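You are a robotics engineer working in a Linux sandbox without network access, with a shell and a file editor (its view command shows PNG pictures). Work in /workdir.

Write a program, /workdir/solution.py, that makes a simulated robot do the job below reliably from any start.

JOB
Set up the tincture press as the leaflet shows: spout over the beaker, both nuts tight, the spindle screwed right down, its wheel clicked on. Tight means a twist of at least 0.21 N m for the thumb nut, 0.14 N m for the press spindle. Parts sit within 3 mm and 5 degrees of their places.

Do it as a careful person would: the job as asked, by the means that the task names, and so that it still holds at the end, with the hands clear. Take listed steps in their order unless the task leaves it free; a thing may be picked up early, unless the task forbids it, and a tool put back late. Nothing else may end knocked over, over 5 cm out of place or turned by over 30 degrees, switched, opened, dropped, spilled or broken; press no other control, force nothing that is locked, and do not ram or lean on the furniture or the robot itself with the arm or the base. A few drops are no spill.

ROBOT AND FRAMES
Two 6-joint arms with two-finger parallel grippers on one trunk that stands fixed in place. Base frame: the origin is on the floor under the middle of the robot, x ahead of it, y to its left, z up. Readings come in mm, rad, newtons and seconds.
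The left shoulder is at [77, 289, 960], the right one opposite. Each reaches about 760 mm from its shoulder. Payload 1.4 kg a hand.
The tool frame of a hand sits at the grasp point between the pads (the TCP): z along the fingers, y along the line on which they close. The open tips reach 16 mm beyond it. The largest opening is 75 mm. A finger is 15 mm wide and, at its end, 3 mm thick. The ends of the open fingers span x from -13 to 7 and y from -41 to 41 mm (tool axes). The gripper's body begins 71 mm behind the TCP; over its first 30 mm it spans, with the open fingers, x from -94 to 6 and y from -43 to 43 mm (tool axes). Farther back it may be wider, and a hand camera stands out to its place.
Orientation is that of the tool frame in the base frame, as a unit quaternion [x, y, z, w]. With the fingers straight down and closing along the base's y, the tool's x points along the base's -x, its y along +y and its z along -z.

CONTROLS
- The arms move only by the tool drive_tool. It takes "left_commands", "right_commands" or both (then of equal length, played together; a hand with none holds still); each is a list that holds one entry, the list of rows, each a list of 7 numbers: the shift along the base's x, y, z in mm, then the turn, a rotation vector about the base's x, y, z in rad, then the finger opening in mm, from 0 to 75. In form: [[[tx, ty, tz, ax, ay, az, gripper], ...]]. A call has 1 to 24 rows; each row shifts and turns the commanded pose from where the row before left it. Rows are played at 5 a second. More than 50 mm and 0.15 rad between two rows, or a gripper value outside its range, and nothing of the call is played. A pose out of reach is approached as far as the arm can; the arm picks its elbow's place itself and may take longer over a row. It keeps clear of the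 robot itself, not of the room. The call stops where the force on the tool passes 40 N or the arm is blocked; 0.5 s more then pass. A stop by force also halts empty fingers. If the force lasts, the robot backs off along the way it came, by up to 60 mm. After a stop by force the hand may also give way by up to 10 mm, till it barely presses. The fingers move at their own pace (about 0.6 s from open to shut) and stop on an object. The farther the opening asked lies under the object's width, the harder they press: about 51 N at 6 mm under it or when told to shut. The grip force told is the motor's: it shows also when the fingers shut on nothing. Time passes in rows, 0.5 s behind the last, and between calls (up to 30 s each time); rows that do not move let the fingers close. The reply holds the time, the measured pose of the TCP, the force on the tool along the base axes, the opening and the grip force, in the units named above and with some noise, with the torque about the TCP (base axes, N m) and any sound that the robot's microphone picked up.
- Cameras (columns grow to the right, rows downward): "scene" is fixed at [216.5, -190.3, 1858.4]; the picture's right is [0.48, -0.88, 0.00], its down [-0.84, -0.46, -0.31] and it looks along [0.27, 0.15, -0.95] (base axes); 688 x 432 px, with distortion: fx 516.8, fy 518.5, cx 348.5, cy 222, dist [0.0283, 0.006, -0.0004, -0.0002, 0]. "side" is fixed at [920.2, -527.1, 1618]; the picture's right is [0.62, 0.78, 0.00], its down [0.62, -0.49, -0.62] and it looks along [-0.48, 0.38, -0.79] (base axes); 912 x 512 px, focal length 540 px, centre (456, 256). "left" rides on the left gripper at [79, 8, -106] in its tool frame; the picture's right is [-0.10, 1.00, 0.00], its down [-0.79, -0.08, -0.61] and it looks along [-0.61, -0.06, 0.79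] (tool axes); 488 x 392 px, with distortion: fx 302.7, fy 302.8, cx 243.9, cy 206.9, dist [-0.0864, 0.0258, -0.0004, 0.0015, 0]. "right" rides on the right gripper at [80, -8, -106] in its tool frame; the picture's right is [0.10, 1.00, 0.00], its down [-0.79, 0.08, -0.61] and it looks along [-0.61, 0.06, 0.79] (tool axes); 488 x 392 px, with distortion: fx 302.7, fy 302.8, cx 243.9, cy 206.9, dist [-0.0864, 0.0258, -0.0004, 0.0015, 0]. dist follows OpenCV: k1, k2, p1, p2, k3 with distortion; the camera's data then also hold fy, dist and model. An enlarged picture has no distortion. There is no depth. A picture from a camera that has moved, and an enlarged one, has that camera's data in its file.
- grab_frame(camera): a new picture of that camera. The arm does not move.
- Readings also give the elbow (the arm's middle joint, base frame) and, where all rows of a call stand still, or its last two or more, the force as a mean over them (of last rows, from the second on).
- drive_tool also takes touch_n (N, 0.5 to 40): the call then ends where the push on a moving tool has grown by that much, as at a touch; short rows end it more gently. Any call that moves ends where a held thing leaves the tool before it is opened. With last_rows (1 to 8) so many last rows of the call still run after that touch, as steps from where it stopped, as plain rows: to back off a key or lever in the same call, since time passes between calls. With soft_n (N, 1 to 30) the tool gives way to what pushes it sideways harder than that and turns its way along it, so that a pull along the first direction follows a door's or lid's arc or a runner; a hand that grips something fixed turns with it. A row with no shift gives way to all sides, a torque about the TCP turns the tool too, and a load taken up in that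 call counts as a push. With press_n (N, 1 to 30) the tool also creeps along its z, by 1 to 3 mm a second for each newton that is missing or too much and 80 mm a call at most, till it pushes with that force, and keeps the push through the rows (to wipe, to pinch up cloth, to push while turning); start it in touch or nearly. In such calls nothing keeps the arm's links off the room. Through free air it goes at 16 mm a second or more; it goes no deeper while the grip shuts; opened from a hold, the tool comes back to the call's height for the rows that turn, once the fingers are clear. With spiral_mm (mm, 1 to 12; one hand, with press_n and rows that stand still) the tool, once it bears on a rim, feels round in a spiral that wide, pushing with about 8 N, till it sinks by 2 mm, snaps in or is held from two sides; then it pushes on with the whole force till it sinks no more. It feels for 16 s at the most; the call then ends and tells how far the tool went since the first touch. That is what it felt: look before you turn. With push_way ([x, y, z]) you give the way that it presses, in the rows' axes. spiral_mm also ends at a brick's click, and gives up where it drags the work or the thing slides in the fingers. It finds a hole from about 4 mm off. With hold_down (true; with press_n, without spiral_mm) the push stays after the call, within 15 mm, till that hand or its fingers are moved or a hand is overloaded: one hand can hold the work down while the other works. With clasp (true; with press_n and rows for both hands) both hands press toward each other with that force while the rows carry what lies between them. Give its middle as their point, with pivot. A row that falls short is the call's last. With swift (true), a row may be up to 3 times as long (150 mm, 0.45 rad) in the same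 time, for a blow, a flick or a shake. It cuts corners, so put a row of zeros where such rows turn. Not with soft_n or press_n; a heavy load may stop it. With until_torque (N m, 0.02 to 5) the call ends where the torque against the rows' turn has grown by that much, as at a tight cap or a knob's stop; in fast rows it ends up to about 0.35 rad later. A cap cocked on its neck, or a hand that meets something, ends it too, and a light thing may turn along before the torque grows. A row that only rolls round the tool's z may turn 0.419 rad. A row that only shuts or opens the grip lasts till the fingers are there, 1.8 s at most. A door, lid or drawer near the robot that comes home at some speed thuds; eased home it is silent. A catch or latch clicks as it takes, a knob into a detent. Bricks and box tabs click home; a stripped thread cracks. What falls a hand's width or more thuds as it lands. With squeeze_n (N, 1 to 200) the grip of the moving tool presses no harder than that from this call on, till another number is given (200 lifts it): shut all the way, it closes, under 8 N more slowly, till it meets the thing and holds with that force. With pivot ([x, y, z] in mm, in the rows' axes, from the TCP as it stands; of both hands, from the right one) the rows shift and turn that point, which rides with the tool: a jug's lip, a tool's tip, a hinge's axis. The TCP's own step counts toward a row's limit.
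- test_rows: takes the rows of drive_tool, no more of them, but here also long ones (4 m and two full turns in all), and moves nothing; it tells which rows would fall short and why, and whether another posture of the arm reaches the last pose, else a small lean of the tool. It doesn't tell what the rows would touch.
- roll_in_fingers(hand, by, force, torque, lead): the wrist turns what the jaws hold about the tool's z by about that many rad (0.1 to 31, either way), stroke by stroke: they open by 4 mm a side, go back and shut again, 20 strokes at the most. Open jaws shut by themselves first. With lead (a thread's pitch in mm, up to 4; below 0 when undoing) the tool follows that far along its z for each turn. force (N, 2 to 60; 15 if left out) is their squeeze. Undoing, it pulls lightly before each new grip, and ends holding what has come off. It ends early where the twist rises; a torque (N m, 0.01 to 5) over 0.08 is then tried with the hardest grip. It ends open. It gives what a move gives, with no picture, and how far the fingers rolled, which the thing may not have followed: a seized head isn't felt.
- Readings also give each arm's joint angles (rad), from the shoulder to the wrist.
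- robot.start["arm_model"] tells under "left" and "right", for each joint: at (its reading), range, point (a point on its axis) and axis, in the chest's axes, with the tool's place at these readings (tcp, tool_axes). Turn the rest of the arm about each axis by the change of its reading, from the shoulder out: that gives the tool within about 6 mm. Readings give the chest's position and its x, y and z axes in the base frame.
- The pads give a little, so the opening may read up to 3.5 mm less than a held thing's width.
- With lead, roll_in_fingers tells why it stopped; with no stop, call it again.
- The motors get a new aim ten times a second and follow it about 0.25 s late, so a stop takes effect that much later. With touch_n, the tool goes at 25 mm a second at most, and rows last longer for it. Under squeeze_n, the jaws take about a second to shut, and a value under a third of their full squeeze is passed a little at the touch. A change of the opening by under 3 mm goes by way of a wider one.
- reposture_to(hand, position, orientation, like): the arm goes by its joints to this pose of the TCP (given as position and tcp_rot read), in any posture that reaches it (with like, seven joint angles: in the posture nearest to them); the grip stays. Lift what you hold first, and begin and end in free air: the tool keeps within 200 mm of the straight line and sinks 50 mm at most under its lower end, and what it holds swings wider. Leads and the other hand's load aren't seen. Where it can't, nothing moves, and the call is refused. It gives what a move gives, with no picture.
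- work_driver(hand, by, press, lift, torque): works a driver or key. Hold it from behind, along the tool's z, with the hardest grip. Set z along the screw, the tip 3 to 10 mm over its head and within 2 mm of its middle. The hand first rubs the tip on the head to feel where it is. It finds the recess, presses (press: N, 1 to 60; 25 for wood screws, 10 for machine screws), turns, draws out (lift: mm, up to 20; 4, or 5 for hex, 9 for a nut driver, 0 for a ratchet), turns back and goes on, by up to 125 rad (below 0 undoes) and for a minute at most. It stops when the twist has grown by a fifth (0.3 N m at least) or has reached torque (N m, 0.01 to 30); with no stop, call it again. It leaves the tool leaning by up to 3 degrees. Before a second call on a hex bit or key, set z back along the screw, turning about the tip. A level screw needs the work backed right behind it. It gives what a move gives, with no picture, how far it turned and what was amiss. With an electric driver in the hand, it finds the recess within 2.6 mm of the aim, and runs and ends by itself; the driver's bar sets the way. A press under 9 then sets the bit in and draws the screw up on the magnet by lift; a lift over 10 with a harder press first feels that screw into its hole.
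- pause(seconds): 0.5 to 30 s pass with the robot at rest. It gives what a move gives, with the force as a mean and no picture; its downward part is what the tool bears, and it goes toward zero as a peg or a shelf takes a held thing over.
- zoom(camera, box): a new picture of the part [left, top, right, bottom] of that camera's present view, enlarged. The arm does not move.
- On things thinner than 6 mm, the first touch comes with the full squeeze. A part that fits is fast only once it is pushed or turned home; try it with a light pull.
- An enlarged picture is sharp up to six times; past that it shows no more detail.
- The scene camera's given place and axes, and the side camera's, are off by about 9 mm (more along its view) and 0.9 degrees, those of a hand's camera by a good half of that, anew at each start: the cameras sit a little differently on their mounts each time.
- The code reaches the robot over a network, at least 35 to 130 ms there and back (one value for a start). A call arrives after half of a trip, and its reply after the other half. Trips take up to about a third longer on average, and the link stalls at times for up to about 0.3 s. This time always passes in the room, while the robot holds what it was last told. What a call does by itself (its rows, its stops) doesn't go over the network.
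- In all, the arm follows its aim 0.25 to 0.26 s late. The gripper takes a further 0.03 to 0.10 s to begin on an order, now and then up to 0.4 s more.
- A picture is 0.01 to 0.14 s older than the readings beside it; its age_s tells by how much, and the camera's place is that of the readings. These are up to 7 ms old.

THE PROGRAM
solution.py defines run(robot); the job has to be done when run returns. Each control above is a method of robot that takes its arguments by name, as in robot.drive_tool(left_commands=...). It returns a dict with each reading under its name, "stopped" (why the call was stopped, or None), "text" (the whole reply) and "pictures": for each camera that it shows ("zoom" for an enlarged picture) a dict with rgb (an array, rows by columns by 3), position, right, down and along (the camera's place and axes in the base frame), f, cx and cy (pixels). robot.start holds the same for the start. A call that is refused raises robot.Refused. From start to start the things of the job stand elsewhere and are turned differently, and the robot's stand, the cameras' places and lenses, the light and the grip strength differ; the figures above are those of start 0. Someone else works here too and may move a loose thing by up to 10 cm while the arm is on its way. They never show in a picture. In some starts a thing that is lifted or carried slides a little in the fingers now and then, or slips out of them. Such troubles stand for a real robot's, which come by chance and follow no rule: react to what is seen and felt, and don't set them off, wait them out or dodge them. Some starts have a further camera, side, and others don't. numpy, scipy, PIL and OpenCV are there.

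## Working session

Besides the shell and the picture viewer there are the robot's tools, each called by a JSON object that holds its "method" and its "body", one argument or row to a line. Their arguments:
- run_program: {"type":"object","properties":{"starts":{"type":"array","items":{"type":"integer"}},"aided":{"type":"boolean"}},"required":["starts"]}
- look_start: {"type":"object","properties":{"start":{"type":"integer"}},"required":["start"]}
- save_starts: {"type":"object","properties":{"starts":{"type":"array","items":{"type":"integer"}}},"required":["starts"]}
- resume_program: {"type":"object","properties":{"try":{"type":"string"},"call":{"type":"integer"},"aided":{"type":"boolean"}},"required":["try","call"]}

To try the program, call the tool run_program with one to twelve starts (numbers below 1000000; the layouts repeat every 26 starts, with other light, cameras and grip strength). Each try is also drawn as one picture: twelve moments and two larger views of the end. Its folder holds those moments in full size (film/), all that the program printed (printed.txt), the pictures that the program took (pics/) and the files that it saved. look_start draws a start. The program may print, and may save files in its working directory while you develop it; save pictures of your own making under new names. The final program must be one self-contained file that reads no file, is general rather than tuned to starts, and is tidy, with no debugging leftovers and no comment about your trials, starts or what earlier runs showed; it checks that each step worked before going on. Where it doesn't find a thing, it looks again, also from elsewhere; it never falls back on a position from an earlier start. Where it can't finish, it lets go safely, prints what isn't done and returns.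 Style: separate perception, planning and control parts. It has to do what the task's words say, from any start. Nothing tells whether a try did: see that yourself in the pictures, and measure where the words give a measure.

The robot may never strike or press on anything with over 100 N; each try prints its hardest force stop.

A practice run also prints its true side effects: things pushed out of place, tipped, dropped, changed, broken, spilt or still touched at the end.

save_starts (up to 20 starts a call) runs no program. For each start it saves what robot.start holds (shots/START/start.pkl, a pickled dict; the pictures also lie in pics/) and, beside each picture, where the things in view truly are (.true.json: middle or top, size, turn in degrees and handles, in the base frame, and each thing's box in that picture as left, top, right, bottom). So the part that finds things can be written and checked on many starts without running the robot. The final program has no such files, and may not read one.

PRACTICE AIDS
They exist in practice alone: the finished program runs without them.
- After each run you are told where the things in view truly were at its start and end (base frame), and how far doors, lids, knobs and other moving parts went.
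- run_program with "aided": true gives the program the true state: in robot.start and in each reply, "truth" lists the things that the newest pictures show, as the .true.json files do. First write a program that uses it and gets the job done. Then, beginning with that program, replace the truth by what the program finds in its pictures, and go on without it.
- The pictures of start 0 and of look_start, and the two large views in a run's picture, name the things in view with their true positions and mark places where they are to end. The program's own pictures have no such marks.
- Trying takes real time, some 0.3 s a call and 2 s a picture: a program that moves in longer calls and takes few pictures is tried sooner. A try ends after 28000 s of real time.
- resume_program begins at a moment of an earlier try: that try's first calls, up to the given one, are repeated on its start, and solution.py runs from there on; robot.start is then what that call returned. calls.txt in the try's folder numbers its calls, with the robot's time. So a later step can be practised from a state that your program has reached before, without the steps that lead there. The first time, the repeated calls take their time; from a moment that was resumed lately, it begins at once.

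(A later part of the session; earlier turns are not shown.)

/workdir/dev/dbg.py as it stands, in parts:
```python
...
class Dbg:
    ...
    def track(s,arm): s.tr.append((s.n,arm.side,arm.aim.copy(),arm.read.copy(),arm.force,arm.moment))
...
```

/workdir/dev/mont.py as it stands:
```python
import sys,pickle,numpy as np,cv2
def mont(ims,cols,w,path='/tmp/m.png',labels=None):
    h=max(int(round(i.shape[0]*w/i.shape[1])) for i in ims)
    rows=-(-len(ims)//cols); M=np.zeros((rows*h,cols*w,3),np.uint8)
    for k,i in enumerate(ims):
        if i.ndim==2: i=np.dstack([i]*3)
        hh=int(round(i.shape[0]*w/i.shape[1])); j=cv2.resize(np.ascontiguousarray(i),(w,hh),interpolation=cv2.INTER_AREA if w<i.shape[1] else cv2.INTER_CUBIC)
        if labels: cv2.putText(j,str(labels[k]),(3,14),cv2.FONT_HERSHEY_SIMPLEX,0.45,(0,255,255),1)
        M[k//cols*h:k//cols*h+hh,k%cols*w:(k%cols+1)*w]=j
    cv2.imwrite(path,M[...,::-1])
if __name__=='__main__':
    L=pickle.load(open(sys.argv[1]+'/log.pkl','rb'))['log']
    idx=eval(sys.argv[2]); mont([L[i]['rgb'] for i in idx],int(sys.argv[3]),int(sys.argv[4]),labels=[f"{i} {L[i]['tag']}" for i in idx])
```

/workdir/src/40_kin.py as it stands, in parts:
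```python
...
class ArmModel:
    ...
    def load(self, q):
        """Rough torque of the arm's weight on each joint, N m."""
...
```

```bash
cd /workdir; cat src/90_job.py; cat dev/dbg.py dev/hcommon.py dev/h8.py; cat dev/lg.sh dev/ld.py
```

```text
# ======================================================================================
# Control: the job
# ======================================================================================

class Job(Skills):
    """Goes through the leaflet's steps; after a setback it puts things in order, looks round and tries again."""

    def __init__(self, robot):
        super().__init__(robot)
        self.done, self.last_choice, self.failures = [], None, Counter()

    def work(self):
        self.survey()
        self.calibrate_arms()
        if self.missing():
            self.search()
        D.save(self, 'surveyed') #DBG
        with suppress(Setback):
            self.persist(None, self.bring_base_near)
        D.save(self, 'base') #DBG
        for step in STEPS:
            self.persist(step, partial(self.do, step))
            self.done.append(step)
            D.step_done(self, step) #DBG

    def persist(self, step, action):
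        for attempts_left in range(7, -1, -1):
            try:
                return action()
            except Setback as setback:
                D.p('SETBACK', setback) #DBG
                if not attempts_left or (self.vain_searches > 2 and step and step.kind in self.missing()):
                    raise
                self.failures[self.last_choice] += 1
                with suppress(Setback):
                    self.recover(step)

    def recover(self, step):
        """Empties the hands and brings what is known of the table up to date."""
        seat = step and self.seat(step)
        at_seat = step and any(norm(place(arm.tool) - place(seat)) < 110 and norm((place(arm.tool) - place(seat))[:2]) < 45
                               for arm in self.arms.values())
        self.free_hands()
        if at_seat and self.placed is None and step.kind in self.missing() and not self.failures[step]:
            self.failures[step] += 1
            self.placed = Thing(step.kind, shift(z=step.entry * bool(step.torque)) @ seat)
            self.things.append(self.placed)
        self.search()

    def free_hands(self):
        for arm in self.arms.values():
            for attempt in range(4):
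                if arm.load:
                    with suppress(Setback):
                        self.put_aside(arm, 3 * attempt)
            if arm.load:
                self.let_go(arm, arm.held.pose)
            if arm.opening < 5:
                arm.set_fingers(arm.width + 16)
            if arm_clearance(arm.model, arm.q, self.obstacles(), arm.opening) < 15:
                arm.back_off()

    def put_aside(self, arm, skipped):
        """Lifts the load clear of the press and sets it down, skipping so many places; one that holds fast is left."""
        foot = place(inverse(self.base.pose) @ arm.held.pose)
        if (abs(foot[:2]) < (88, 69)).all() and foot[2] < STEPS[-1].seat[2, 3] + 2 * HOVER:
            if self.holds_fast(arm):
                self.placed = self.let_go(arm, arm.held.pose)
                return
            if arm.load.kind in ('sleeve', 'bar', 'pouch') and foot[2] < POST_TOP:
                arm.move(shift(z=POST_TOP + HOVER - foot[2]) @ arm.tool, 8.0)
        self.check_load(arm, self.close_up(arm, arm.held), loose=True)
        part, things = arm.held, self.obstacles()
        for angle, (_, spot) in itertools.product(np.radians(RESTS[part.kind]), itertools.islice(
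                handy_places(self.models, [arm.side], part, things), skipped, 40)):
            poses = spot @ resting_poses(part.kind, angle, yaws(12)) if angle else [spot]
            for pose in poses:
                if best_put(arm.model, part.kind, inverse(arm.load.pose), arm.grip.width, pose, 20, things)[0] < np.inf:
                    return self.set_down(arm, pose)

    def bring_base_near(self):
        """Drags the base to where the arms can work on it at ease."""
        for _ in range(12):
            if awkwardness(self.models, self.base.pose) < 1.0:
                return
            pull = plan_pull(self.models, self.base, self.obstacles(), self.loose)
            if pull is None:
                return
            for part in pull.blockers:
                self.clear_away(part, partial(clear_of_plate, pull.poses, part.shape.spread + 45))
            if not pull.blockers:
                self.drag(pull)
                self.search(press_moved=True)

    def seat(self, step):
        return self.base.pose @ step.seat

    def finishers(self, step, things):
        """The grips that can do a step; those that have failed before come later."""
        return cheapest_first((cost + 3 * self.failures[side, grip], side, grip)
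                              for cost, side, grip in finishing_grips(self.models, step, self.seat(step), things))

    def part_for(self, step):
        if not any(part.kind == step.kind for part in self.loose):
            raise Setback(f'the {step.kind} is not in sight')
        return min((part for part in self.loose if part.kind == step.kind),
                   key=lambda part: norm(part.middle - place(self.seat(step))) + 500 * (not upright(part)))

    def fetch(self, step):
        """Takes a part in a grip that can do the step, first setting it down elsewhere or making room if need be."""
        for _ in range(6):
            part = self.part_for(step)
            things = self.obstacles(part)
            finishers = self.finishers(step, things)
            direct = cheapest_pick(self.models, part, finishers, things)
            if direct:
                self.last_choice = direct[1], direct[2].grip
                return self.take(direct[1], part, direct[2])
            way = (plan_regrasp(self.models, part, finishers, things)
                   or not upright(part) and plan_righting(self.models, part, things))
            if way:
                self.transfer(part, way)
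            else:
                self.make_room(part.middle if finishers else place(self.seat(step)), part)
        raise Setback(f'there is no way to take the {step.kind}')

    def make_room(self, point, part):
        """Moves away the loose part nearest to a point where the hand has no room."""
        near = [other for other in self.loose if other is not part and norm((other.middle - point)[:2]) < 150]
        if not near:
            self.things.remove(part)
            self.false_finds.append(part)
            raise Setback(f'the {part.kind} is out of reach')
        self.clear_away(min(near, key=lambda other: norm(other.middle - point)),
                        lambda spots: norm((spots - point)[:, :2], axis=1) > 170)

    def put_on(self, step):
        """Fetches a part and lets it go in its seat, or started on its thread."""
        arm = self.fetch(step)
        hold = inverse(arm.load.pose)
        cost, pose, stroke = put_at(arm.model, step, self.seat(step), hold, arm.grip.width, self.obstacles(), False)
        D.p('bring', cost, stroke) #DBG
        if cost == np.inf:
            raise Setback(f'the {step.kind} cannot be put on as it is held')
        self.come_down_to(arm, shift(z=step.entry + HOVER) @ pose @ hold)
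        height = 0.0
        if step.torque:
            height = self.start_thread(arm, step, pose, stroke)
        elif step.kind == 'wheel':
            self.click_on(arm, step, pose)
        else:
            self.insert(arm, step, pose)
        self.placed = self.let_go(arm, shift(z=height) @ pose)
        arm.back_off()
        return arm, pose

    def return_to(self, step):
        """Brings an open hand over the placed part: (arm, grip, pose of the seated part, stroke's angle)."""
        things = self.obstacles(self.placed)
        finishers = self.finishers(step, things)
        if not finishers:
            raise Setback(f'the {step.kind} cannot be reached on the press')
        _, side, grip = finishers[0]
        arm, self.last_choice = self.use(side), (side, grip)
        _, pose, stroke = put_at(arm.model, step, self.seat(step), grip.tools[0], grip.width, things)
        height = place(self.placed.pose)[2] - place(pose)[2]
        tool = shift(z=max(height + 24, step.entry)) @ pose @ grip.tools[0]
        self.travel(arm, arm.model.joints(tool), grip.width + 16)
        return arm, grip, pose, stroke

    def do(self, step):
        fresh = self.placed is None
        if fresh:
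            arm, pose = self.put_on(step)
        if step.torque or not fresh:
            arm, grip, pose, stroke = self.return_to(step)
        if step.torque:
            self.screw_down(arm, step, grip, pose, stroke)
            arm.back_off()
        if not sits(step, self.sight_placed(arm, pose)[0]):
            if not (fresh or step.torque or step.kind == 'wheel'):
                self.placed = None
            raise Setback(f'the {step.kind} does not sit right')
        self.placed.pose = pose
        self.press.append(self.placed)
        self.placed = None

    def finish(self):
        """Leaves the hands empty and clear, and tells what is not done."""
        with suppress(Setback):
            self.free_hands()
        for arm in self.arms.values():
            with suppress(Setback):
                self.swing(arm)
        undone = [step.name for step in STEPS if step not in self.done]
        print('Not done: ' + ', '.join(undone) if undone else 'The press is set up.')


def run(robot):
    job = Job(robot)
    try:
        job.work()
    except Setback as setback:
        print(f'Giving up: {setback}.')
    finally:
        job.finish()
import pickle, time, sys, os
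class Dbg:
    def __init__(s): s.n=0; s.k=0; s.t0=time.time(); s.rec=[]; s.tr=[]; s.f=open('log.txt','w'); s.t=0; s.tc={}
    def call(s,name,args,reply):
        s.n+=1; s.args=args; s.t=reply.get('t',s.t); s.last=reply; s.tc[name]=s.tc.get(name,0)+1
        if 'truth' in reply and reply['truth']: s.truth=reply['truth']
        if reply.get('stopped'): s.p('STOP',name,reply['stopped'])
    def p(s,*a):
        a=[np.round(x,1) if isinstance(x,np.ndarray) else ('%.2f'%x if isinstance(x,float) else x) for x in a]
        print('[%d t%.0f r%.0f]'%(s.n,s.t,time.time()-s.t0),*a,file=s.f,flush=True)
    def track(s,arm): s.tr.append((s.n,arm.side,arm.aim.copy(),arm.read.copy(),arm.force,arm.moment))
    def pic(s,tag,picture,things,hiders=(),**extra):
        s.k+=1
        d=dict(tag=tag,n=s.n,jpg=cv2.imencode('.png',picture.rgb)[1],focal=picture.focal,centre=picture.centre+.5,pose=picture.pose,mount=picture.mount,opening=picture.opening,
               things=[(t.kind,t.pose.copy()) for t in things],hiders=[(t.kind,t.pose.copy()) for t in hiders],truth=getattr(s,'truth',None),**extra)
        with open('pics.pkl','ab') as f: pickle.dump(d,f)
        return '#%d'%(s.k-1)
    def save(s,job,tag):
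        st=job.state(); pickle.dump(st,open('ck_%d.pkl'%s.n,'wb')); s.p('CHECKPOINT',tag,s.n); pickle.dump(s.tr,open('track.pkl','wb'))
np.set_printoptions(suppress=True,linewidth=200)
D=Dbg() if 'NODBG' not in globals() else None
import json,glob,traceback
KIND={'press base':'base','porcelain beaker':'beaker','little strainer':'strainer','drip pan':'pan','punched basket':'basket','herb pouch':'pouch','wooden ram':'ram','spacer sleeve':'sleeve','cross bar':'bar','thumb nut':'nut','press spindle':'spindle','hand wheel':'wheel','tincture press leaflet':'leaflet','basket parts board':'board','screw parts board':'board'}
def from_truth(ts):
    out=[]
    for t in ts:
        k=KIND.get(t['name'])
        if not k: continue
        p=shift(*t['centre'][:2],740 if k in('board','base','leaflet') else t['foot_top_z'][0])@spin('z',np.radians(t['yaw']))
        if k=='pan': p=p@shift(y=12.3)
        if k=='bar': pass
        out.append(Thing(k,p))
    return out
def layout_truth(s):
    T={}
    for f in glob.glob(f'/workdir/shots/{s%26}/pics/*.true.json'):
        for t in json.load(open(f))['things']: T[(t['name'],tuple(t['centre']))]=t
    return list(T.values())
def start_no(): return int(os.getcwd().split('start')[-1].split('_')[0].split('/')[0])
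def restore(job,path):
    st=pickle.load(open(path,'rb')); job.things=[Thing(k,p) for k,p in st['things']]; job.press=[job.things[i] for i in st['press']]; job.base=job.press[0]
    job.sightings,job.stands=st['sightings'],st['stands']
    for s,a in job.arms.items(): e,m,a.slack,a.aim,a.opening=st["arms"][s]; a.model=ArmModel(s,e,m)
    job.load=st['load'] and Thing(*st['load']); job.grip=st['grip'] and Grip(*st['grip']); D.n=int(path.split('ck_')[-1][:-4])
    for k,v in st.get('extra',{}).items(): setattr(job,k,v)
def side_look(job,point,tag,things=()):
    cam='side' if 'side' in job.rig.robot.start['pictures'] else 'scene'; lens=job.rig.robot.start['pictures'][cam]; w=Picture(lens['rgb'],lens['f'],(lens['cx'],lens['cy']),given_camera_pose(lens))
    d=job.rig.zoom(cam,w.pixels(point),6); return D.pic(tag,Picture(d['rgb'],d['f'],(d['cx'],d['cy']),w.pose),things)
def true_of(job,kind,near):
    c=[t for t in D.truth if KIND.get(t['name'])==kind]
    if c: t=min(c,key=lambda t:norm(np.array(t['centre'])-near)); return t['centre'],t['foot_top_z'],'yaw',t['yaw'],'tilt',t['tilt']

def resumed(robot,run,n):
    st=pickle.load(open(f'/workdir/runs/{run}/start.pkl','rb')); robot.start=dict(robot.start); robot.start['pictures']=st
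    job=Job(robot); restore(job,f'/workdir/runs/{run}/ck_{n}.pkl'); return job
def keep_start(robot): pickle.dump(robot.start['pictures'],open('start.pkl','wb'))
def brief(r): return ' | '.join(l for l in r['text'].splitlines() if not l.startswith(('left_','right_','chest','t:','truth','left joints allow','right joints allow')))[:500]
def brief(r): return ' | '.join(l for l in r['text'].splitlines() if not l.startswith(('left_','right_','chest','t:','truth','left joints allow','right joints allow')))[:400]
def d_true(thing):
    c=[t for t in getattr(D,'truth',None) or [] if KIND.get(t['name'])==thing.kind]
    if not c: return ''
    t=min(c,key=lambda t:norm(np.array(t['centre'])-thing.middle)); return 'TRUE %s %s y%d t%d'%([int(v) for v in t['centre']],[int(v) for v in t['foot_top_z']],t['yaw'],t['tilt'])
def d_found(job,picture,found):
    D.p('found',*['%s %.2f %s l%d'%(t.kind,t.score,t.middle.round(),np.degrees(lean(t.pose))) for t in found],'of',job.missing(),D.pic('top',picture.halved,job.things+found))
def d_save(job,tag):
    st=dict(things=[(t.kind,t.pose) for t in job.things],press=[job.things.index(t) for t in job.press],placed=job.placed and job.things.index(job.placed),sightings=job.sightings,stands=job.stands,
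      arms={s:(a.model.error,a.model.mount,a.slack,a.aim,a.opening) for s,a in job.arms.items()},cameras=job.cameras,aligned=job.aligned,done=len(job.done))
    pickle.dump(st,open('ck_%d.pkl'%D.n,'wb')); D.p('CHECKPOINT',tag,D.n,'cpu %.0f'%time.process_time()); pickle.dump(D.tr,open('track.pkl','wb'))
def step_done(job,step):
    part=job.press[-1]; D.p('DONE',step.name,d_true(part),'want',part.middle); d_save(job,step.kind)
_call=D.call
def d_call(name,args,reply):
    _call(name,args,reply)
    if name!='zoom' and not reply.get('stopped'):
        b=' | '.join(l for l in brief(reply).split(' | ') if l and not l.startswith(('stops so far','hardest press')))
        if b: D.p('TEXT',b)
D.brief,D.true,D.found,D.save,D.step_done,D.call=brief,d_true,d_found,d_save,step_done,d_call
_persist=Job.persist
def persist(job,step,action):
    def act():
        try: return action()
        except Setback: d_save(job,'setback'); raise
    return _persist(job,step,act)
Job.persist=persist
_run=run
def run(robot):
    keep_start(robot)
    try: _run(robot)
    except Exception: D.p(traceback.format_exc()); print(traceback.format_exc()[-300:])
    print(D.n,round(D.t),round(time.time()-D.t0))
#!/bin/bash
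# compact log: settle lines folded.  lg.sh RUN FROMCALL TOCALL [width]
f=/workdir/runs/$1/log.txt
awk -v a=${2:-0} -v b=${3:-999999} '{ if (substr($0,1,1)=="[") n=substr($1,2)+0; if (n<a||n>b) next; if ($0 ~ /settle/) { s = s " " $NF } else { if (s!="") print "      settle" s; s=""; print } } END { if (s!="") print "      settle" s }' $f | sed -E 's/ +/ /g; s/\[ /[/g; s/ r[0-9]+\]/]/; s/ \]/]/g' | cut -c1-${4:-200}
import glob,pickle,sys,os,time,json
sys.path.insert(0,'/workdir/dev')
NODBG=1
exec(''.join(open(f).read() for f in sorted(glob.glob('/workdir/src/*.py'))))
from mont import mont
np.set_printoptions(suppress=True,linewidth=200,precision=2)
class _N:
    def __getattr__(s,k): return lambda *a,**k:None
D=_N()
def rundir(r):
    return r if os.path.isdir(str(r)) else '/workdir/runs/%s'%r if os.path.isdir('/workdir/runs/%s'%r) else sorted(glob.glob('/workdir/runs/%s*'%r))[-1]
def pics(r):
    out=[]
    with open(rundir(r)+'/pics.pkl','rb') as f:
        while True:
            try: d=pickle.load(f)
            except EOFError: return out
            out.append(d)
def P(d): return Picture(cv2.imdecode(d['jpg'],1),d['focal'],d['centre'],d['pose'],d['mount'],d['opening'])
def TH(l): return [Thing(k,p) for k,p in l]
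def overlay(pic,things,hiders=(),k=2,col=(0,255,255),im=None):
    if im is None: im=cv2.resize(pic.rgb,None,fx=k,fy=k,interpolation=cv2.INTER_CUBIC)
    if things:
        u=np.round((pic.pixels(visible_edges(pic,things,hiders,spacing=4)[0])+.5)*k-.5).astype(int)
        for x,y in u: im[max(y-1,0):y+1,max(x-1,0):x+1]=col
    return im
def show(r,idx,cols=3,w=488,raw=False):
    L=pics(r); idx=[i for i in idx if i<len(L)]
    mont([overlay(P(L[i]),[] if raw else TH(L[i]['things']),TH(L[i]['hiders'])) for i in idx],cols,w,labels=['%d %s'%(i,L[i]['tag']) for i in idx])
def ck(r,n):
    st=pickle.load(open(rundir(r)+'/ck_%d.pkl'%n,'rb')); things=TH(st['things']); models={s:ArmModel(s,a[0],a[1]) for s,a in st['arms'].items()}
    return st,things,[things[i] for i in st['press']],models
if __name__=='__main__':
    a=sys.argv; show(a[1],eval(a[2]),int(a[3]) if len(a)>3 else 3,int(a[4]) if len(a)>4 else 488,len(a)>5)
```

```bash
cd /workdir; dev/lg.sh 028_start0 322 400 170
```

```text
[323 t919] check beaker 0.87 [-0. 0.2 -0.2]
[323 t919] check nut 0.87 [-0.1 -0. 0.]
[323 t919] check bar 0.81 [-0.2 0.1 0.4]
[323 t919] check sleeve 0.77 [0.1 -0.1 -0.]
[323 t919] check ram 0.78 [0. -0. 0.1]
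[323 t919] check nut 0.72 [-0. -0. -0.]
[323 t919] check strainer 0.66 [0. -0.1 0.]
[323 t919] check spindle 0.61 [-0.2 -0. -0.]
[323 t919] check wheel 0.55 [-0.1 0. 0.]
[323 t919] check pan 0.48 [-0. -0. 0.1]
[323 t919] check basket 0.49 [-4.9 -12.5 1.3]
[323 t919] check pouch 0.64 [0.3 -1.6 0.4]
[323 t919] check sleeve 0.75 [-1.9 0.5 -0.]
[323 t919] check press 0.75 [-0.5 -0.2 -7.6 -5.9 -1.8 0.3] #58
[326 t944] sight left 0.61 [-0.8 -3. 4. 0.8 0.4 -0.7] #59
[329 t955] sight left 0.65 [-0.6 0.2 -2. -1.2 0.2 -0.1] #60
[333 t973] sight right 0.73 [-2.6 -3.8 -0.1 0.8 -0.7 0.7] #61
[336 t985] sight right 0.71 [-0.6 -2. -1.3 -0.5 0.4 0.6] #62
[336 t985] CHECKPOINT base 336 cpu 556
[338 t998] take beaker left cost 1.35 tilt 12.00 open 62 back [0. 0. 45.]
[341 t1005] inspect beaker 0.83 shift [0.2 0.4 1.8] at [298. 305.8 771.1] lean 0.07 TRUE [294, 305, 769] [748, 790] y46 t0 #63
[343 t1007] between 0.78 [1.7 0.7 0.1 0.3 -0.2 -0.2]
 settle 4.77 3.66 2.68 5.08 5.60 6.58
[350 t1015] width 43.50 44
[352 t1016] load 0.79 [-7.8 -0.2 -2.2 0.6 0.5 0.9] w 43.50 #64
[352 t1016] bring 2.63 0.00
[355 t1024] load 0.81 [-38.4 7.5 -7.2 0. 0. 0.] w 42.90 #65
[356 t1024] press 0.56 drift [6.4 -2.3 4.6 -0.4 2.9 1.9] ['#66', '#67']
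 settle 4.06 3.25 2.84 2.69 3.09 3.14
[363 t1032] hover [54.6 -78.3 -279.3 1.3 -1.2 3.5]
[365 t1033] load 0.79 [0.2 -1.4 0.1 -0. -0. 0.] w 42.90 #68
[366 t1033] press 0.54 drift [1.4 -8.6 0.7 1.1 0.3 1.8] ['#69', '#70']
 settle 2.31 1.93 2.77 2.32 2.92 2.65
[373 t1045] hover [59.8 -72. -261.7 0.2 -0.6 4.7]
[375 t1046] load 0.79 [-1.4 0.4 -0.3 0. 0. -0.1] w 42.90 #71
[376 t1046] press 0.51 drift [3. -8.7 -1.6 1.5 0.4 2.6] ['#72', '#73']
 settle 2.84 3.04 2.60 2.11 2.63 2.91
[383 t1057] hover [68.8 -56.1 -301.9 -0.5 -0.5 1.9]
[385 t1058] load 0.79 [-0.8 -3.7 -0.2 -0. -0. 0.1] w 42.90 #74
[386 t1058] press 0.55 drift [-0.5 -8.7 0.3 1.2 -0.1 2.2] ['#75', '#76']
 settle 2.48 2.49 2.34 2.53 2.52 3.10
[393 t1070] hover [48.8 -57.4 -327.1 1.6 -0.6 5.3]
[395 t1071] load 0.79 [-1.5 0.3 -0.3 0. 0. -0.] w 42.90 #77
[396 t1071] press 0.54 drift [2.8 -8.6 -0.2 0.8 0.3 2.3] ['#78', '#79']
 settle 3.39 1.80 1.73 2.13
```

```bash
cd /workdir; grep -n "reset aim\|TROUBLE\|STOP\|TEXT\|SETBACK" runs/028_start0/log.txt | cut -c1-260 | head -50; python3 - <<'E'
import pickle,numpy as np
np.set_printoptions(suppress=True,linewidth=200,precision=0)
tr=pickle.load(open('/workdir/runs/028_start0/track.pkl','rb'))
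for n,s,a,r,f,m in tr:
    if s=='left' and 100<n<375: print(n,s,(a-r)*1e3,np.round(r,2).tolist(),f)
E
```

```text
1:[1 t1 r1] reset aim True [-0.3  0.  -0.  -0.   0.2 -0. ]
2:[3 t6 r7] reset aim True [0. 0. 0. 0. 0. 0.]
38:[85 t240 r1298] STOP drive_tool stopped in row 19 (right hand): the held thing left the tool; the commanded pose is now the measured one
39:[85 t240 r1298] TROUBLE stopped in row 19 (right hand): the held thing left the tool; the commanded pose is now the measured one
40:[86 t241 r1299] reset aim True [ 1.6 -0.6  0.9 -0.5  0.1 -0. ]
63:[119 t345 r1501] STOP drive_tool stopped in row 8 (right hand): the held thing left the tool; the commanded pose is now the measured one
64:[119 t345 r1501] TROUBLE stopped in row 8 (right hand): the held thing left the tool; the commanded pose is now the measured one
65:[120 t346 r1502] reset aim True [ 0.6 -1.1  0.3  0.2 -0.2  2.1]
89:[155 t458 r1695] TEXT right hand out of reach, approached as far as the arm can: row 19 (row 19: the arm would meet the robot's body; short by 3.0 mm and 0.017 rad)
90:[155 t458 r1695] TROUBLE right hand out of reach, approached as far as the arm can: row 19 (row 19: the arm would meet the robot's body; short by 3.0 mm and 0.017 rad)
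91:[156 t458 r1697] reset aim True [-9.7  0.4 -1.7  6.1 26.5 52.9]
92:[159 t462 r1701] TEXT heard: thud, thud
140:[225 t668 r2019] STOP drive_tool stopped in row 1 (right hand): the force on the tool passed its limit at 40 N (the readings are from after the stop); the commanded pose is now the measured one
141:[226 t668 r2021] reset aim True [-1.6  0.1 -0.  -0.  -8.8 -0. ]
173:[272 t796 r2239] STOP drive_tool stopped in row 24 (right hand): the held thing left the tool; the commanded pose is now the measured one
174:[272 t796 r2239] TROUBLE stops so far: 1, the hardest at 40 N | stopped in row 24 (right hand): the held thing left the tool; the commanded pose is now the measured one
175:[273 t796 r2240] STOP reposture_to stopped (right hand): the held thing left the tool; the commanded pose is now the measured one
176:[273 t796 r2240] reset aim False [ 0.4 -0.1 -0.2 -0.1  0.8  0. ]
177:[277 t802 r2248] reset aim True [-0.1 -3.1  0.2  3.3 -0.3  0.1]
287:[414 t1096 r2723] SETBACK the beaker does not go in
371:[508 t1241 r2992] SETBACK the beaker does not go in
456:[602 t1382 r3234] SETBACK the beaker does not go in
483:[633 t1448 r3339] STOP drive_tool stopped in row 1 (right hand): the held thing left the tool; the commanded pose is now the measured one
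484:[634 t1449 r3340] reset aim True [-0.6 -0.2  0.1  0.1 -0.5  0.1]
486:[634 t1449 r3340] SETBACK the beaker has slipped out of the fingers
597:[752 t1608 r3622] SETBACK the strainer does not go in
614:[772 t1643 r3692] SETBACK the strainer does not sit right
635:[792 t1681 r3752] SETBACK the fingers missed the strainer
740:[907 t1852 r4077] SETBACK the pan does not go in
756:[926 t1882 r4143] SETBACK the pan does not sit right
806:[978 t1958 r4291] SETBACK the fingers missed the basket
832:[1003 t2016 r4405] SETBACK the fingers missed the basket
858:[1028 t2074 r4503] SETBACK the fingers missed the basket
884:[1053 t2130 r4586] SETBACK the fingers missed the basket
910:[1078 t2182 r4669] SETBACK the fingers missed the basket
937:[1104 t2232 r4736] SETBACK the fingers missed the basket
961:[1127 t2265 r4777] SETBACK the fingers missed the basket
980:[1147 t2334 r4890] SETBACK the basket is not where it was
101 left [ 10.  14.   5. -20. -13.  13.] [-0.04, 0.06, 2.08, 0.67, 0.76, 1.46] [3. 3. 1.]
104 left [ -1.  29. -14.   4.  16.  -4.] [1.22, 0.98, 1.07, 1.36, 2.53, -1.38] [ 2. -5.  2.]
107 left [ -5. -17.  11.   2.  -9.   8.] [-2.2, -0.2, 1.66, 1.39, 1.6, 0.01] [-1.  2.  3.]
136 left [  3.   3.   8. -20. -16.  29.] [0.04, 0.93, 1.09, 1.38, 0.72, 0.79] [-5. -0.  0.]
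139 left [ -9.   2. -10.   7.   0.  -3.] [1.36, -0.23, 2.55, 0.26, 2.46, -1.68] [ 1. -4.  0.]
142 left [ -6. -10.  -8.  13. -13.  17.] [-2.2, -0.18, 1.66, 1.4, 1.6, -0.0] [ 2. -3. -5.]
171 left [  3.  12.  -9. -16. -11.  26.] [0.04, 1.01, 1.23, 1.41, 0.61, 0.65] [-6.  0.  1.]
174 left [-12.  -1. -12.   1.  -4. -13.] [1.56, -0.33, 2.6, 0.47, 2.53, -1.47] [-1. -3.  1.]
177 left [-14.  -7.  -7.  11. -22.  12.] [-2.19, -0.19, 1.66, 1.4, 1.61, 0.0] [ 2. -2. -4.]
205 left [  3.  13. -16.  -9. -12.  29.] [0.07, 0.75, 1.42, 1.32, 0.73, 0.68] [-3.  1.  2.]
208 left [ -9.   2. -16.   7.   1.  -6.] [1.53, -0.15, 2.29, 0.78, 2.42, -1.64] [ 0. -4.  1.]
211 left [-11. -12.  -9.  11. -18.  15.] [-2.19, -0.21, 1.66, 1.4, 1.61, -0.0] [ 2. -2. -4.]
239 left [  6.   6. -14.  -8. -16.  37.] [0.04, 0.75, 1.45, 1.32, 0.74, 0.65] [-3.  1.  0.]
242 left [ -7.   9. -23.  14.   7.   7.] [1.52, -0.17, 2.31, 0.8, 2.42, -1.62] [ 0. -2.  0.]
245 left [-11.  -9. -15.  15. -20.  16.] [-2.19, -0.21, 1.66, 1.4, 1.61, -0.0] [ 2. -2. -3.]
289 left [  3.   0.  -0. -23. -14.  50.] [0.12, 0.67, 1.53, 1.18, 0.69, 1.01] [-7.  0.  1.]
292 left [ -7.  28. -55.  34.   5.  17.] [1.54, 0.55, 1.48, 1.33, 2.44, -0.87] [ 2.  6. -1.]
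295 left [-11. -15.  -3.  21. -23.  24.] [-2.19, -0.2, 1.67, 1.39, 1.61, -0.01] [0. 3. 2.]
304 left [ -7.   1.  -8.  13. -31.  15.] [0.57, 0.07, 2.78, -0.77, 1.41, -0.12] [1. 0. 2.]
306 left [ -9.   4. -30.  19. -23.  24.] [0.61, 0.38, 2.61, -0.91, 1.45, -0.09] [-2.  3.  3.]
308 left [  79.   26.  -54.   -6. -231.  -61.] [0.77, 0.43, 2.49, -0.81, 1.87, 0.11] [-2. 24. 10.]
309 left [  79.   15.  -45.   11. -284.  -68.] [0.89, 0.51, 2.35, -0.75, 2.02, 0.16] [ 3. 22.  5.]
310 left [  7.  -6.  -6. -12. -36. -68.] [0.88, 0.51, 2.35, -0.74, 2.05, 0.23] [0. 4. 1.]
312 left [ -9. -18.   7.   5. -16.  19.] [0.93, 0.26, 2.54, -0.67, 2.09, 0.15] [ 3. -3. -3.]
314 left [-19.   0. -23.  24. -29.  10.] [-2.18, -0.19, 1.67, 1.39, 1.62, -0.01] [ 3. -1. -3.]
325 left [ -2.   6.  -1. -17. -21.  41.] [0.19, 0.82, 1.19, 1.44, 0.68, 0.84] [-6.  0.  0.]
328 left [ -2.  16. -28.  18.  10.  25.] [1.37, -0.28, 2.36, 0.45, 2.19, -1.88] [ 1. -4.  1.]
331 left [-13.  -2. -19.  20. -25.  24.] [-2.19, -0.19, 1.66, 1.39, 1.62, -0.01] [ 4. -3. -6.]
340 left [ -1.  24. -31.  29.  -1.  19.] [0.29, 0.21, 2.3, 0.74, 1.79, -1.05] [ 2. -0.  0.]
342 left [-12.  20. -29.  32. -15.  21.] [0.28, 0.34, 2.36, 0.55, 1.78, -1.05] [-2. -2.  3.]
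344 left [ -6.  -0. -33.  35.  -3.  13.] [0.29, 0.31, 2.4, 0.52, 1.78, -1.07] [ 4. -1. -2.]
345 left [ -3.   0. -30.  32.  -3.  25.] [0.29, 0.28, 2.43, 0.47, 1.79, -1.06] [ 4. -1. -2.]
346 left [ -2.  22. -45.  44.  -2.  27.] [0.29, 0.29, 2.43, 0.47, 1.79, -1.06] [-3.  1.  1.]
347 left [ -5.  21. -48.  45.  -3.  23.] [0.3, 0.29, 2.43, 0.47, 1.79, -1.05] [-4.  3.  2.]
348 left [-10.  20. -50.  46.  -0.  24.] [0.29, 0.29, 2.43, 0.47, 1.79, -1.05] [-3.  0.  0.]
349 left [-14.   1. -48.  43. -15.  15.] [0.29, 0.29, 2.43, 0.48, 1.79, -1.07] [-0. -2. -4.]
351 left [ -8.   3. -51.  39.   0.  14.] [0.3, 0.17, 2.42, 0.6, 1.79, -1.08] [-0.  1. -5.]
353 left [-13.  37. -70.  38.  -5.  16.] [1.1, 0.72, 1.49, 0.85, 1.78, -1.72] [-3.  4. -0.]
354 left [-13.  39. -67.  48.  -4.  24.] [1.1, 0.76, 1.53, 0.76, 1.78, -1.71] [-2.  2.  1.]
357 left [-10.  43. -74.  60.   3.  27.] [1.09, 0.8, 1.48, 0.81, 1.78, -1.71] [-3.  5.  2.]
358 left [ -1.   6. -44.  53.  18.  21.] [1.1, 0.79, 1.52, 0.76, 1.79, -1.83] [ 1. -2. -2.]
359 left [ -4.  -5. -39.  45.  16.  35.] [1.1, 0.77, 1.56, 0.71, 1.79, -1.77] [ 2. -5. -2.]
360 left [ -0.  -2. -44.  54.  20.  21.] [1.1, 0.74, 1.6, 0.68, 1.79, -1.87] [-1.  1. -2.]
361 left [ -1.  -5. -39.  45.  19.  33.] [1.1, 0.73, 1.64, 0.63, 1.79, -1.87] [ 3. -4. -1.]
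362 left [ -7.  -2. -44.  60.  -1.  20.] [1.09, 0.7, 1.68, 0.6, 1.77, -1.99] [ 1. -6. -2.]
363 left [ -3.  -5. -36.  43.  20.  32.] [1.09, 0.69, 1.72, 0.56, 1.77, -1.98] [ 3. -8. -3.]
364 left [  1.  -5. -41.  43.   7.  24.] [1.09, 0.65, 1.74, 0.55, 1.77, -2.0] [ 4. -8. -3.]
367 left [ -1.  34. -67.  62. -10.  30.] [1.11, 0.8, 1.48, 0.8, 1.78, -1.72] [-1.  6.  1.]
368 left [ -2.  -5. -38.  42.   6.  14.] [1.11, 0.79, 1.51, 0.76, 1.79, -1.75] [ 4. -8. -4.]
369 left [  1.   0. -51.  54.   5.  31.] [1.11, 0.77, 1.56, 0.71, 1.79, -1.74] [-2.  2. -1.]
370 left [ -2.  -2. -44.  55.   2.  19.] [1.11, 0.74, 1.61, 0.67, 1.79, -1.85] [ 3. -6. -3.]
371 left [ -1.  -8. -35.  39.   3.  30.] [1.11, 0.73, 1.64, 0.63, 1.8, -1.84] [ 4. -6. -3.]
372 left [ -8.  -6. -37.  52.  -9.  14.] [1.09, 0.7, 1.68, 0.61, 1.78, -1.98] [ 2. -7. -2.]
373 left [ -2.  -3. -38.  42.   5.  28.] [1.09, 0.69, 1.71, 0.56, 1.78, -1.96] [ 3. -5. -1.]
374 left [ -3.  -4. -39.  43.   4.  21.] [1.1, 0.65, 1.73, 0.56, 1.78, -1.98] [ 5. -8. -3.]
```

```bash
cd /workdir; cat > /tmp/a.py <<'E'
import pickle,numpy as np,re,sys
np.set_printoptions(suppress=True,linewidth=200,precision=0)
for run in sys.argv[1:]:
    tr=pickle.load(open(f'/workdir/runs/{run}/track.pkl','rb'))
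    ev=[]
    calls=open(f'/workdir/runs/{run}/calls.txt').read().splitlines()
    for l in open(f'/workdir/runs/{run}/log.txt'):
        if 'reset aim' in l or 'STOP' in l or 'pressed' in l: ev.append((int(l[1:].split()[0]),re.sub(r' +',' ',l.split('] ',1)[1])[:70].strip()))
    for n,s,a,r,f,m in tr:
        if r[0]<-2.1: ev.append((n,'PARK %s %s'%(s,(a-r)*1e3)))
    print(run)
    for e in sorted(ev): print(*e)
E
python3 /tmp/a.py 028_start11 | head -90; head -5 runs/028_start1/calls.txt; head -8 runs/028_start1/log.txt | cut -c1-250
```

```text
028_start11
1 reset aim True [-0.2 0. -0.1 -0.1 0.1 -2. ]
2 PARK left [ -2. -10.   7.   4.   1.  -4.]
3 reset aim True [0. 0. 0. 0. 0. 0.]
4 PARK right [-11. -11.   9.  -2.  -2.  -8.]
50 PARK left [-10.   0.  -7.   4.  -7.   4.]
82 PARK right [-10. -15.   1.  -0.  -3.  -6.]
95 PARK left [-8.  7. -8.  8. -9. -5.]
112 PARK left [-8.  2. -7.  7. -9.  3.]
119 PARK right [-1. -2.  4. -1. -3.  7.]
125 STOP drive_tool stopped in row 12 (left hand): the force on the tool p
126 reset aim True [-2.3 -0.4 0.1 -0. 2.2 3. ]
131 PARK left [ -9.   8. -16.  12.  -9.  -5.]
148 PARK left [-7.  0. -6.  6. -5.  3.]
155 PARK right [-6.  2. -4.  3. -8. 10.]
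162 STOP drive_tool stopped in row 13 (left hand): the force on the tool p
163 reset aim True [-1.5 -0.1 -0.1 -0. 1.8 5.1]
168 PARK left [ -5.   8. -15.   9.  -6.  -0.]
185 PARK left [ -6.   5. -17.   9.  -7.  10.]
192 PARK right [-10.   4.  -8.   7. -13.  15.]
198 STOP drive_tool stopped in row 12 (left hand): the force on the tool p
199 reset aim True [-3.3 -1.7 0.4 2.2 6.7 6.1]
204 PARK left [ -6.  -6. -14.   8.  -6.  -4.]
221 PARK left [-11.   2.  -6.   6. -11.   2.]
228 PARK right [-13.  11. -23.  22. -19.  20.]
235 STOP drive_tool stopped in row 15 (left hand): the force on the tool p
236 reset aim True [-5.4 -2.4 0.4 4.1 8.9 26. ]
241 PARK left [-10.   9. -14.   8.  -9.  -5.]
258 PARK left [-2.  2. -9.  7. -9.  8.]
265 PARK right [-18.   4. -12.  25. -22.  26.]
293 PARK left [-9. -9. -7.  4.  7. -5.]
310 PARK left [ -8.   2.  -6.   4. -10.   4.]
317 PARK right [-20.  16. -28.  25. -27.  20.]
344 PARK left [-11.  -6.   9.   2.   3.   1.]
347 PARK right [-21.   3. -26.  22. -24.  13.]
388 PARK right [-20.  -3. -21.  21. -15.  16.]
499 PARK left [-8. -6.  8.  1.  3. -2.]
521 pressed [-0.1 1.7 10.9] the right tool went since the first touch: [1.
522 reset aim True [ 1.1 -2.8 -1.9 0.4 -0.1 0. ]
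531 pressed [0.3 0.6 8.9] the right tool went since the first touch: [0.9,
532 reset aim True [ 0.4 -2. -1.8 -0.4 -0.1 1.1]
544 pressed [1.1 0.8 9.3] the right tool went since the first touch: [1.2,
545 reset aim True [ 3.5 -3. -1.3 0.1 0.2 -0.1]
558 pressed [-1.5 -0.7 9.9] the right tool went since the first touch: [0.
559 reset aim True [ 1.1 -2.3 -2. -0.9 -1.7 1.9]
570 pressed [2.7 2.5 9.3] the right tool went since the first touch: [0.7,
571 reset aim True [ 1.6 -1.7 -2.3 -0.9 0.2 2. ]
584 STOP drive_tool stopped in row 12 (right hand): it sank and bears agai
584 pressed [-1.6 0.6 0.3] the right tool went since the first touch: [0.2
585 reset aim True [ 0.2 -0.2 -0. 0.1 -0.1 0. ]
778 STOP drive_tool stopped in row 11 (right hand): the torque grew by the
779 reset aim True [-0.3 -0. -0. -0. 1.8 1.1]
823 PARK right [-1. -8.  4. -2. -5. -3.]
906 STOP drive_tool stopped in row 8 (left hand): the torque grew by the a
907 reset aim True [ 1.6 0. -0. -0. 0.2 -0. ]
926 PARK left [-3. -8.  9. -7. -4. -4.]
1023 STOP drive_tool stopped in row 3 (right hand): the torque grew by the
1024 reset aim True [ 0. -0.4 -0.3 -0. 1.9 1. ]
1 0.9 s reposture_to
2 5.3 s drive_tool
3 6.2 s reposture_to
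4 10.6 s drive_tool
5 10.7 s zoom
[1 t1 r1] reset aim True [-0.3 -0.3  0.3 -0.5  0.2 -0.1]
[3 t6 r6] reset aim True [0. 0. 0. 0. 0. 0.]
[13 t11 r238] camera scene [  9.7  10.6   0.   -0.    0.  -10.6]
[13 t11 r727] found beaker 0.93 [351. 194. 768.] l0 sleeve 0.87 [ 522. -303.  777.] l0 sleeve 0.86 [ 452. -440.  769.] l0 ram 0.73 [432. 225. 765.] l0 nut 0.73 [ 261. -222.  756.] l0 pouch 0.71 [652. 270. 762.] l0 bar 0.71 [ 462. -117.  750.] l4 stra
[17 t44 r755] mount left 0.95 [ 2.1 -0.2  4.9 -1.9  7.1  7. ]
[19 t49 r765] sight left 0.64 [ -2.1  35.7 -33.3  -8.7  -3.9 -15.4] #1
[21 t52 r778] sight left 0.62 [ -0.5 -13.5   1.5   4.2  -3.3   0.7] #2
[24 t63 r796] sight left 0.63 [ 6.2  2.4 -3.9 -2.7  2.5  5.1] #3
```

```bash
cd /workdir; grep -n "reset aim False" -B2 runs/028_start*/log.txt | cut -c1-220 | head -40; dev/lg.sh 028_start1 535 590 200
```

```text
runs/028_start0/log.txt-174-[272 t796 r2239] TROUBLE stops so far: 1, the hardest at 40 N | stopped in row 24 (right hand): the held thing left the tool; the commanded pose is now the measured one
runs/028_start0/log.txt-175-[273 t796 r2240] STOP reposture_to stopped (right hand): the held thing left the tool; the commanded pose is now the measured one
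runs/028_start0/log.txt:176:[273 t796 r2240] reset aim False [ 0.4 -0.1 -0.2 -0.1  0.8  0. ]
--
runs/028_start1/log.txt-12-[33 t93 r851] TEXT left hand out of reach, approached as far as the arm can: row 16 (row 16: the arm would meet the robot's body; short by 7.0 mm and 0.14 rad)
runs/028_start1/log.txt-13-[33 t93 r851] TROUBLE left hand out of reach, approached as far as the arm can: row 16 (row 16: the arm would meet the robot's body; short by 7.0 mm and 0.14 rad)
runs/028_start1/log.txt:14:[33 t93 r853] reset aim False [0. 0. 0. 0. 0. 0.]
runs/028_start1/log.txt-15-[34 t94 r854] TEXT left hand out of reach, approached as far as the arm can: row 1 (row 1: the arm would meet the robot's body; short by 3.0 mm and 0.035 rad)
runs/028_start1/log.txt-16-[34 t94 r854] TROUBLE left hand out of reach, approached as far as the arm can: row 1 (row 1: the arm would meet the robot's body; short by 3.0 mm and 0.035 rad)
runs/028_start1/log.txt:17:[34 t94 r855] reset aim False [0. 0. 0. 0. 0. 0.]
runs/028_start1/log.txt:18:[34 t94 r856] reset aim False [0. 0. 0. 0. 0. 0.]
runs/028_start1/log.txt-19-[35 t96 r858] TEXT left hand out of reach, approached as far as the arm can: row 7 (row 7: the arm would meet the robot's body; short by 8.0 mm and 0.14 rad)
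runs/028_start1/log.txt-20-[35 t96 r858] TROUBLE left hand out of reach, approached as far as the arm can: row 7 (row 7: the arm would meet the robot's body; short by 8.0 mm and 0.14 rad)
runs/028_start1/log.txt:21:[35 t96 r858] reset aim False [0. 0. 0. 0. 0. 0.]
runs/028_start1/log.txt-22-[36 t97 r859] TEXT left hand out of reach, approached as far as the arm can: row 1 (row 1: the arm would meet the robot's body; short by 4.0 mm and 0.017 rad)
runs/028_start1/log.txt-23-[36 t97 r859] TROUBLE left hand out of reach, approached as far as the arm can: row 1 (row 1: the arm would meet the robot's body; short by 4.0 mm and 0.017 rad)
runs/028_start1/log.txt:24:[36 t97 r860] reset aim False [0. 0. 0. 0. 0. 0.]
runs/028_start1/log.txt:25:[36 t97 r860] reset aim False [0. 0. 0. 0. 0. 0.]
--
runs/028_start12/log.txt-18-[42 t92 r1078] TEXT left hand out of reach, approached as far as the arm can: row 2 (row 2: the arm would meet the robot's body; short by 4.0 mm and 0.052 rad)
runs/028_start12/log.txt-19-[42 t92 r1078] TROUBLE left hand out of reach, approached as far as the arm can: row 2 (row 2: the arm would meet the robot's body; short by 4.0 mm and 0.052 rad)
runs/028_start12/log.txt:20:[42 t92 r1079] reset aim False [0. 0. 0. 0. 0. 0.]
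runs/028_start12/log.txt-21-[43 t92 r1080] TEXT left hand out of reach, approached as far as the arm can: row 1 (row 1: the arm would meet the robot's body; short by 5.0 mm and 0.035 rad)
runs/028_start12/log.txt-22-[43 t92 r1080] TROUBLE left hand out of reach, approached as far as the arm can: row 1 (row 1: the arm would meet the robot's body; short by 5.0 mm and 0.035 rad)
runs/028_start12/log.txt:23:[43 t92 r1080] reset aim False [0. 0. 0. 0. 0. 0.]
runs/028_start12/log.txt:24:[43 t92 r1081] reset aim False [0. 0. 0. 0. 0. 0.]
--
runs/028_start5/log.txt-110-[203 t525 r1788] TEXT right hand out of reach, approached as far as the arm can: row 10 (row 10: the arm would meet the robot's body; short by 32.0 mm and 0.105 rad)
runs/028_start5/log.txt-111-[203 t525 r1788] TROUBLE right hand out of reach, approached as far as the arm can: row 10 (row 10: the arm would meet the robot's body; short by 32.0 mm and 0.105 rad)
runs/028_start5/log.txt:112:[203 t525 r1788] reset aim False [0. 0. 0. 0. 0. 0.]
[536 t1096] stroke True [-16.2 -25.8 -7.1 -3.6 0.1 0.8] [0.8 -0.3 0.8] Mz 0.08 lag6 -12.6 28.40
[539 t1100] seen 0.51 [8.3 -19.7 -0.3 -0.1 -0. 0.2] height -0.41 TRUE [337, 112, 926] [918, 934] y-87 t0 #172
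 settle 2.58 2.34
[543 t1111] STOP drive_tool stopped in row 16 (left hand): the torque grew by the amount asked; the commanded pose is now the measured one
[543 t1111] TROUBLE stopped in row 16 (left hand): the torque grew by the amount asked; the commanded pose is now the measured one
[544 t1112] reset aim True [-0.4 0. -0.1 -0.1 0.2 -2.1]
[544 t1112] stroke False [-8.8 -9. -1448.7 -0.5 -2.1 1.3] [0. 0. 0.3] Mz 0.00 lag6 2.1 29.30
[547 t1115] seen 0.53 [1.7 -33.3 -0.7 0.1 -0. -0.8] height -0.50 TRUE [337, 112, 926] [918, 934] y-166 t0 #173
 settle 0.61
[557 t1128] tighten [12. 12. 14. 19. 23. 27. 29. 38. 36.] turned 172 [-4.9 1.4 -0.6] lag6 -53.3
[562 t1131] press 0.66 drift [7.3 2.4 -10.4 1.1 0.7 -0.2] ['#174', '#175']
[562 t1131] placed 0.54 [16.6 -24.8 -0.7 -0. 0.3 -1.3] TRUE [337, 112, 926] [918, 934] y-175 t0 #176
[562 t1131] DONE second nut tight TRUE [337, 112, 926] [918, 934] y-175 t0 want [330.4 107.5 925.6]
[562 t1131] CHECKPOINT nut 562 cpu 419
[563 t1137] take spindle right cost 1.01 tilt -30.00 open 45.40 back [0. 0. 45.]
[565 t1143] inspect spindle 0.46 shift [0.7 -10. -4.4] at [539.1 -431.8 777.] lean 0.17 TRUE [547, -416, 781] [748, 815] y165 t0 #177
[567 t1145] between 0.53 [-15.7 9.7 -0.1 -3.8 1.8 4.3]
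 settle 4.22 4.91 1.89 1.03
[571 t1150] width 26.70 27.40
[573 t1151] load 0.26 [-20.4 4.2 12.2 -6.2 3.3 -3.9] w 19.20 #178
[573 t1151] CHECKPOINT setback 573 cpu 422
[573 t1151] SETBACK the spindle is no longer held
[574 t1154] TEXT heard: thud
[584 t1159] check wheel 0.34 [1.1 1. 0.]
[584 t1159] check press 0.64 [-2.1 0.1 1.7 -0.2 0.2 -0.3] #179
[584 t1159] found of ['spindle'] #180
[590 t1159] found of ['spindle'] #181
```

```bash
cd /workdir; python3 dev/ld.py 028_start1 "177,178,179" 3 600; grep -h "robot's body" runs/02[0-9]*/log.txt | grep TEXT | wc -l; grep -c "robot's body" runs/028*/log.txt
```

```text
22
runs/028_start0/log.txt:2
runs/028_start1/log.txt:8
runs/028_start10/log.txt:20
runs/028_start11/log.txt:0
runs/028_start12/log.txt:8
runs/028_start13/log.txt:0
runs/028_start5/log.txt:2
runs/028_start8/log.txt:0
```

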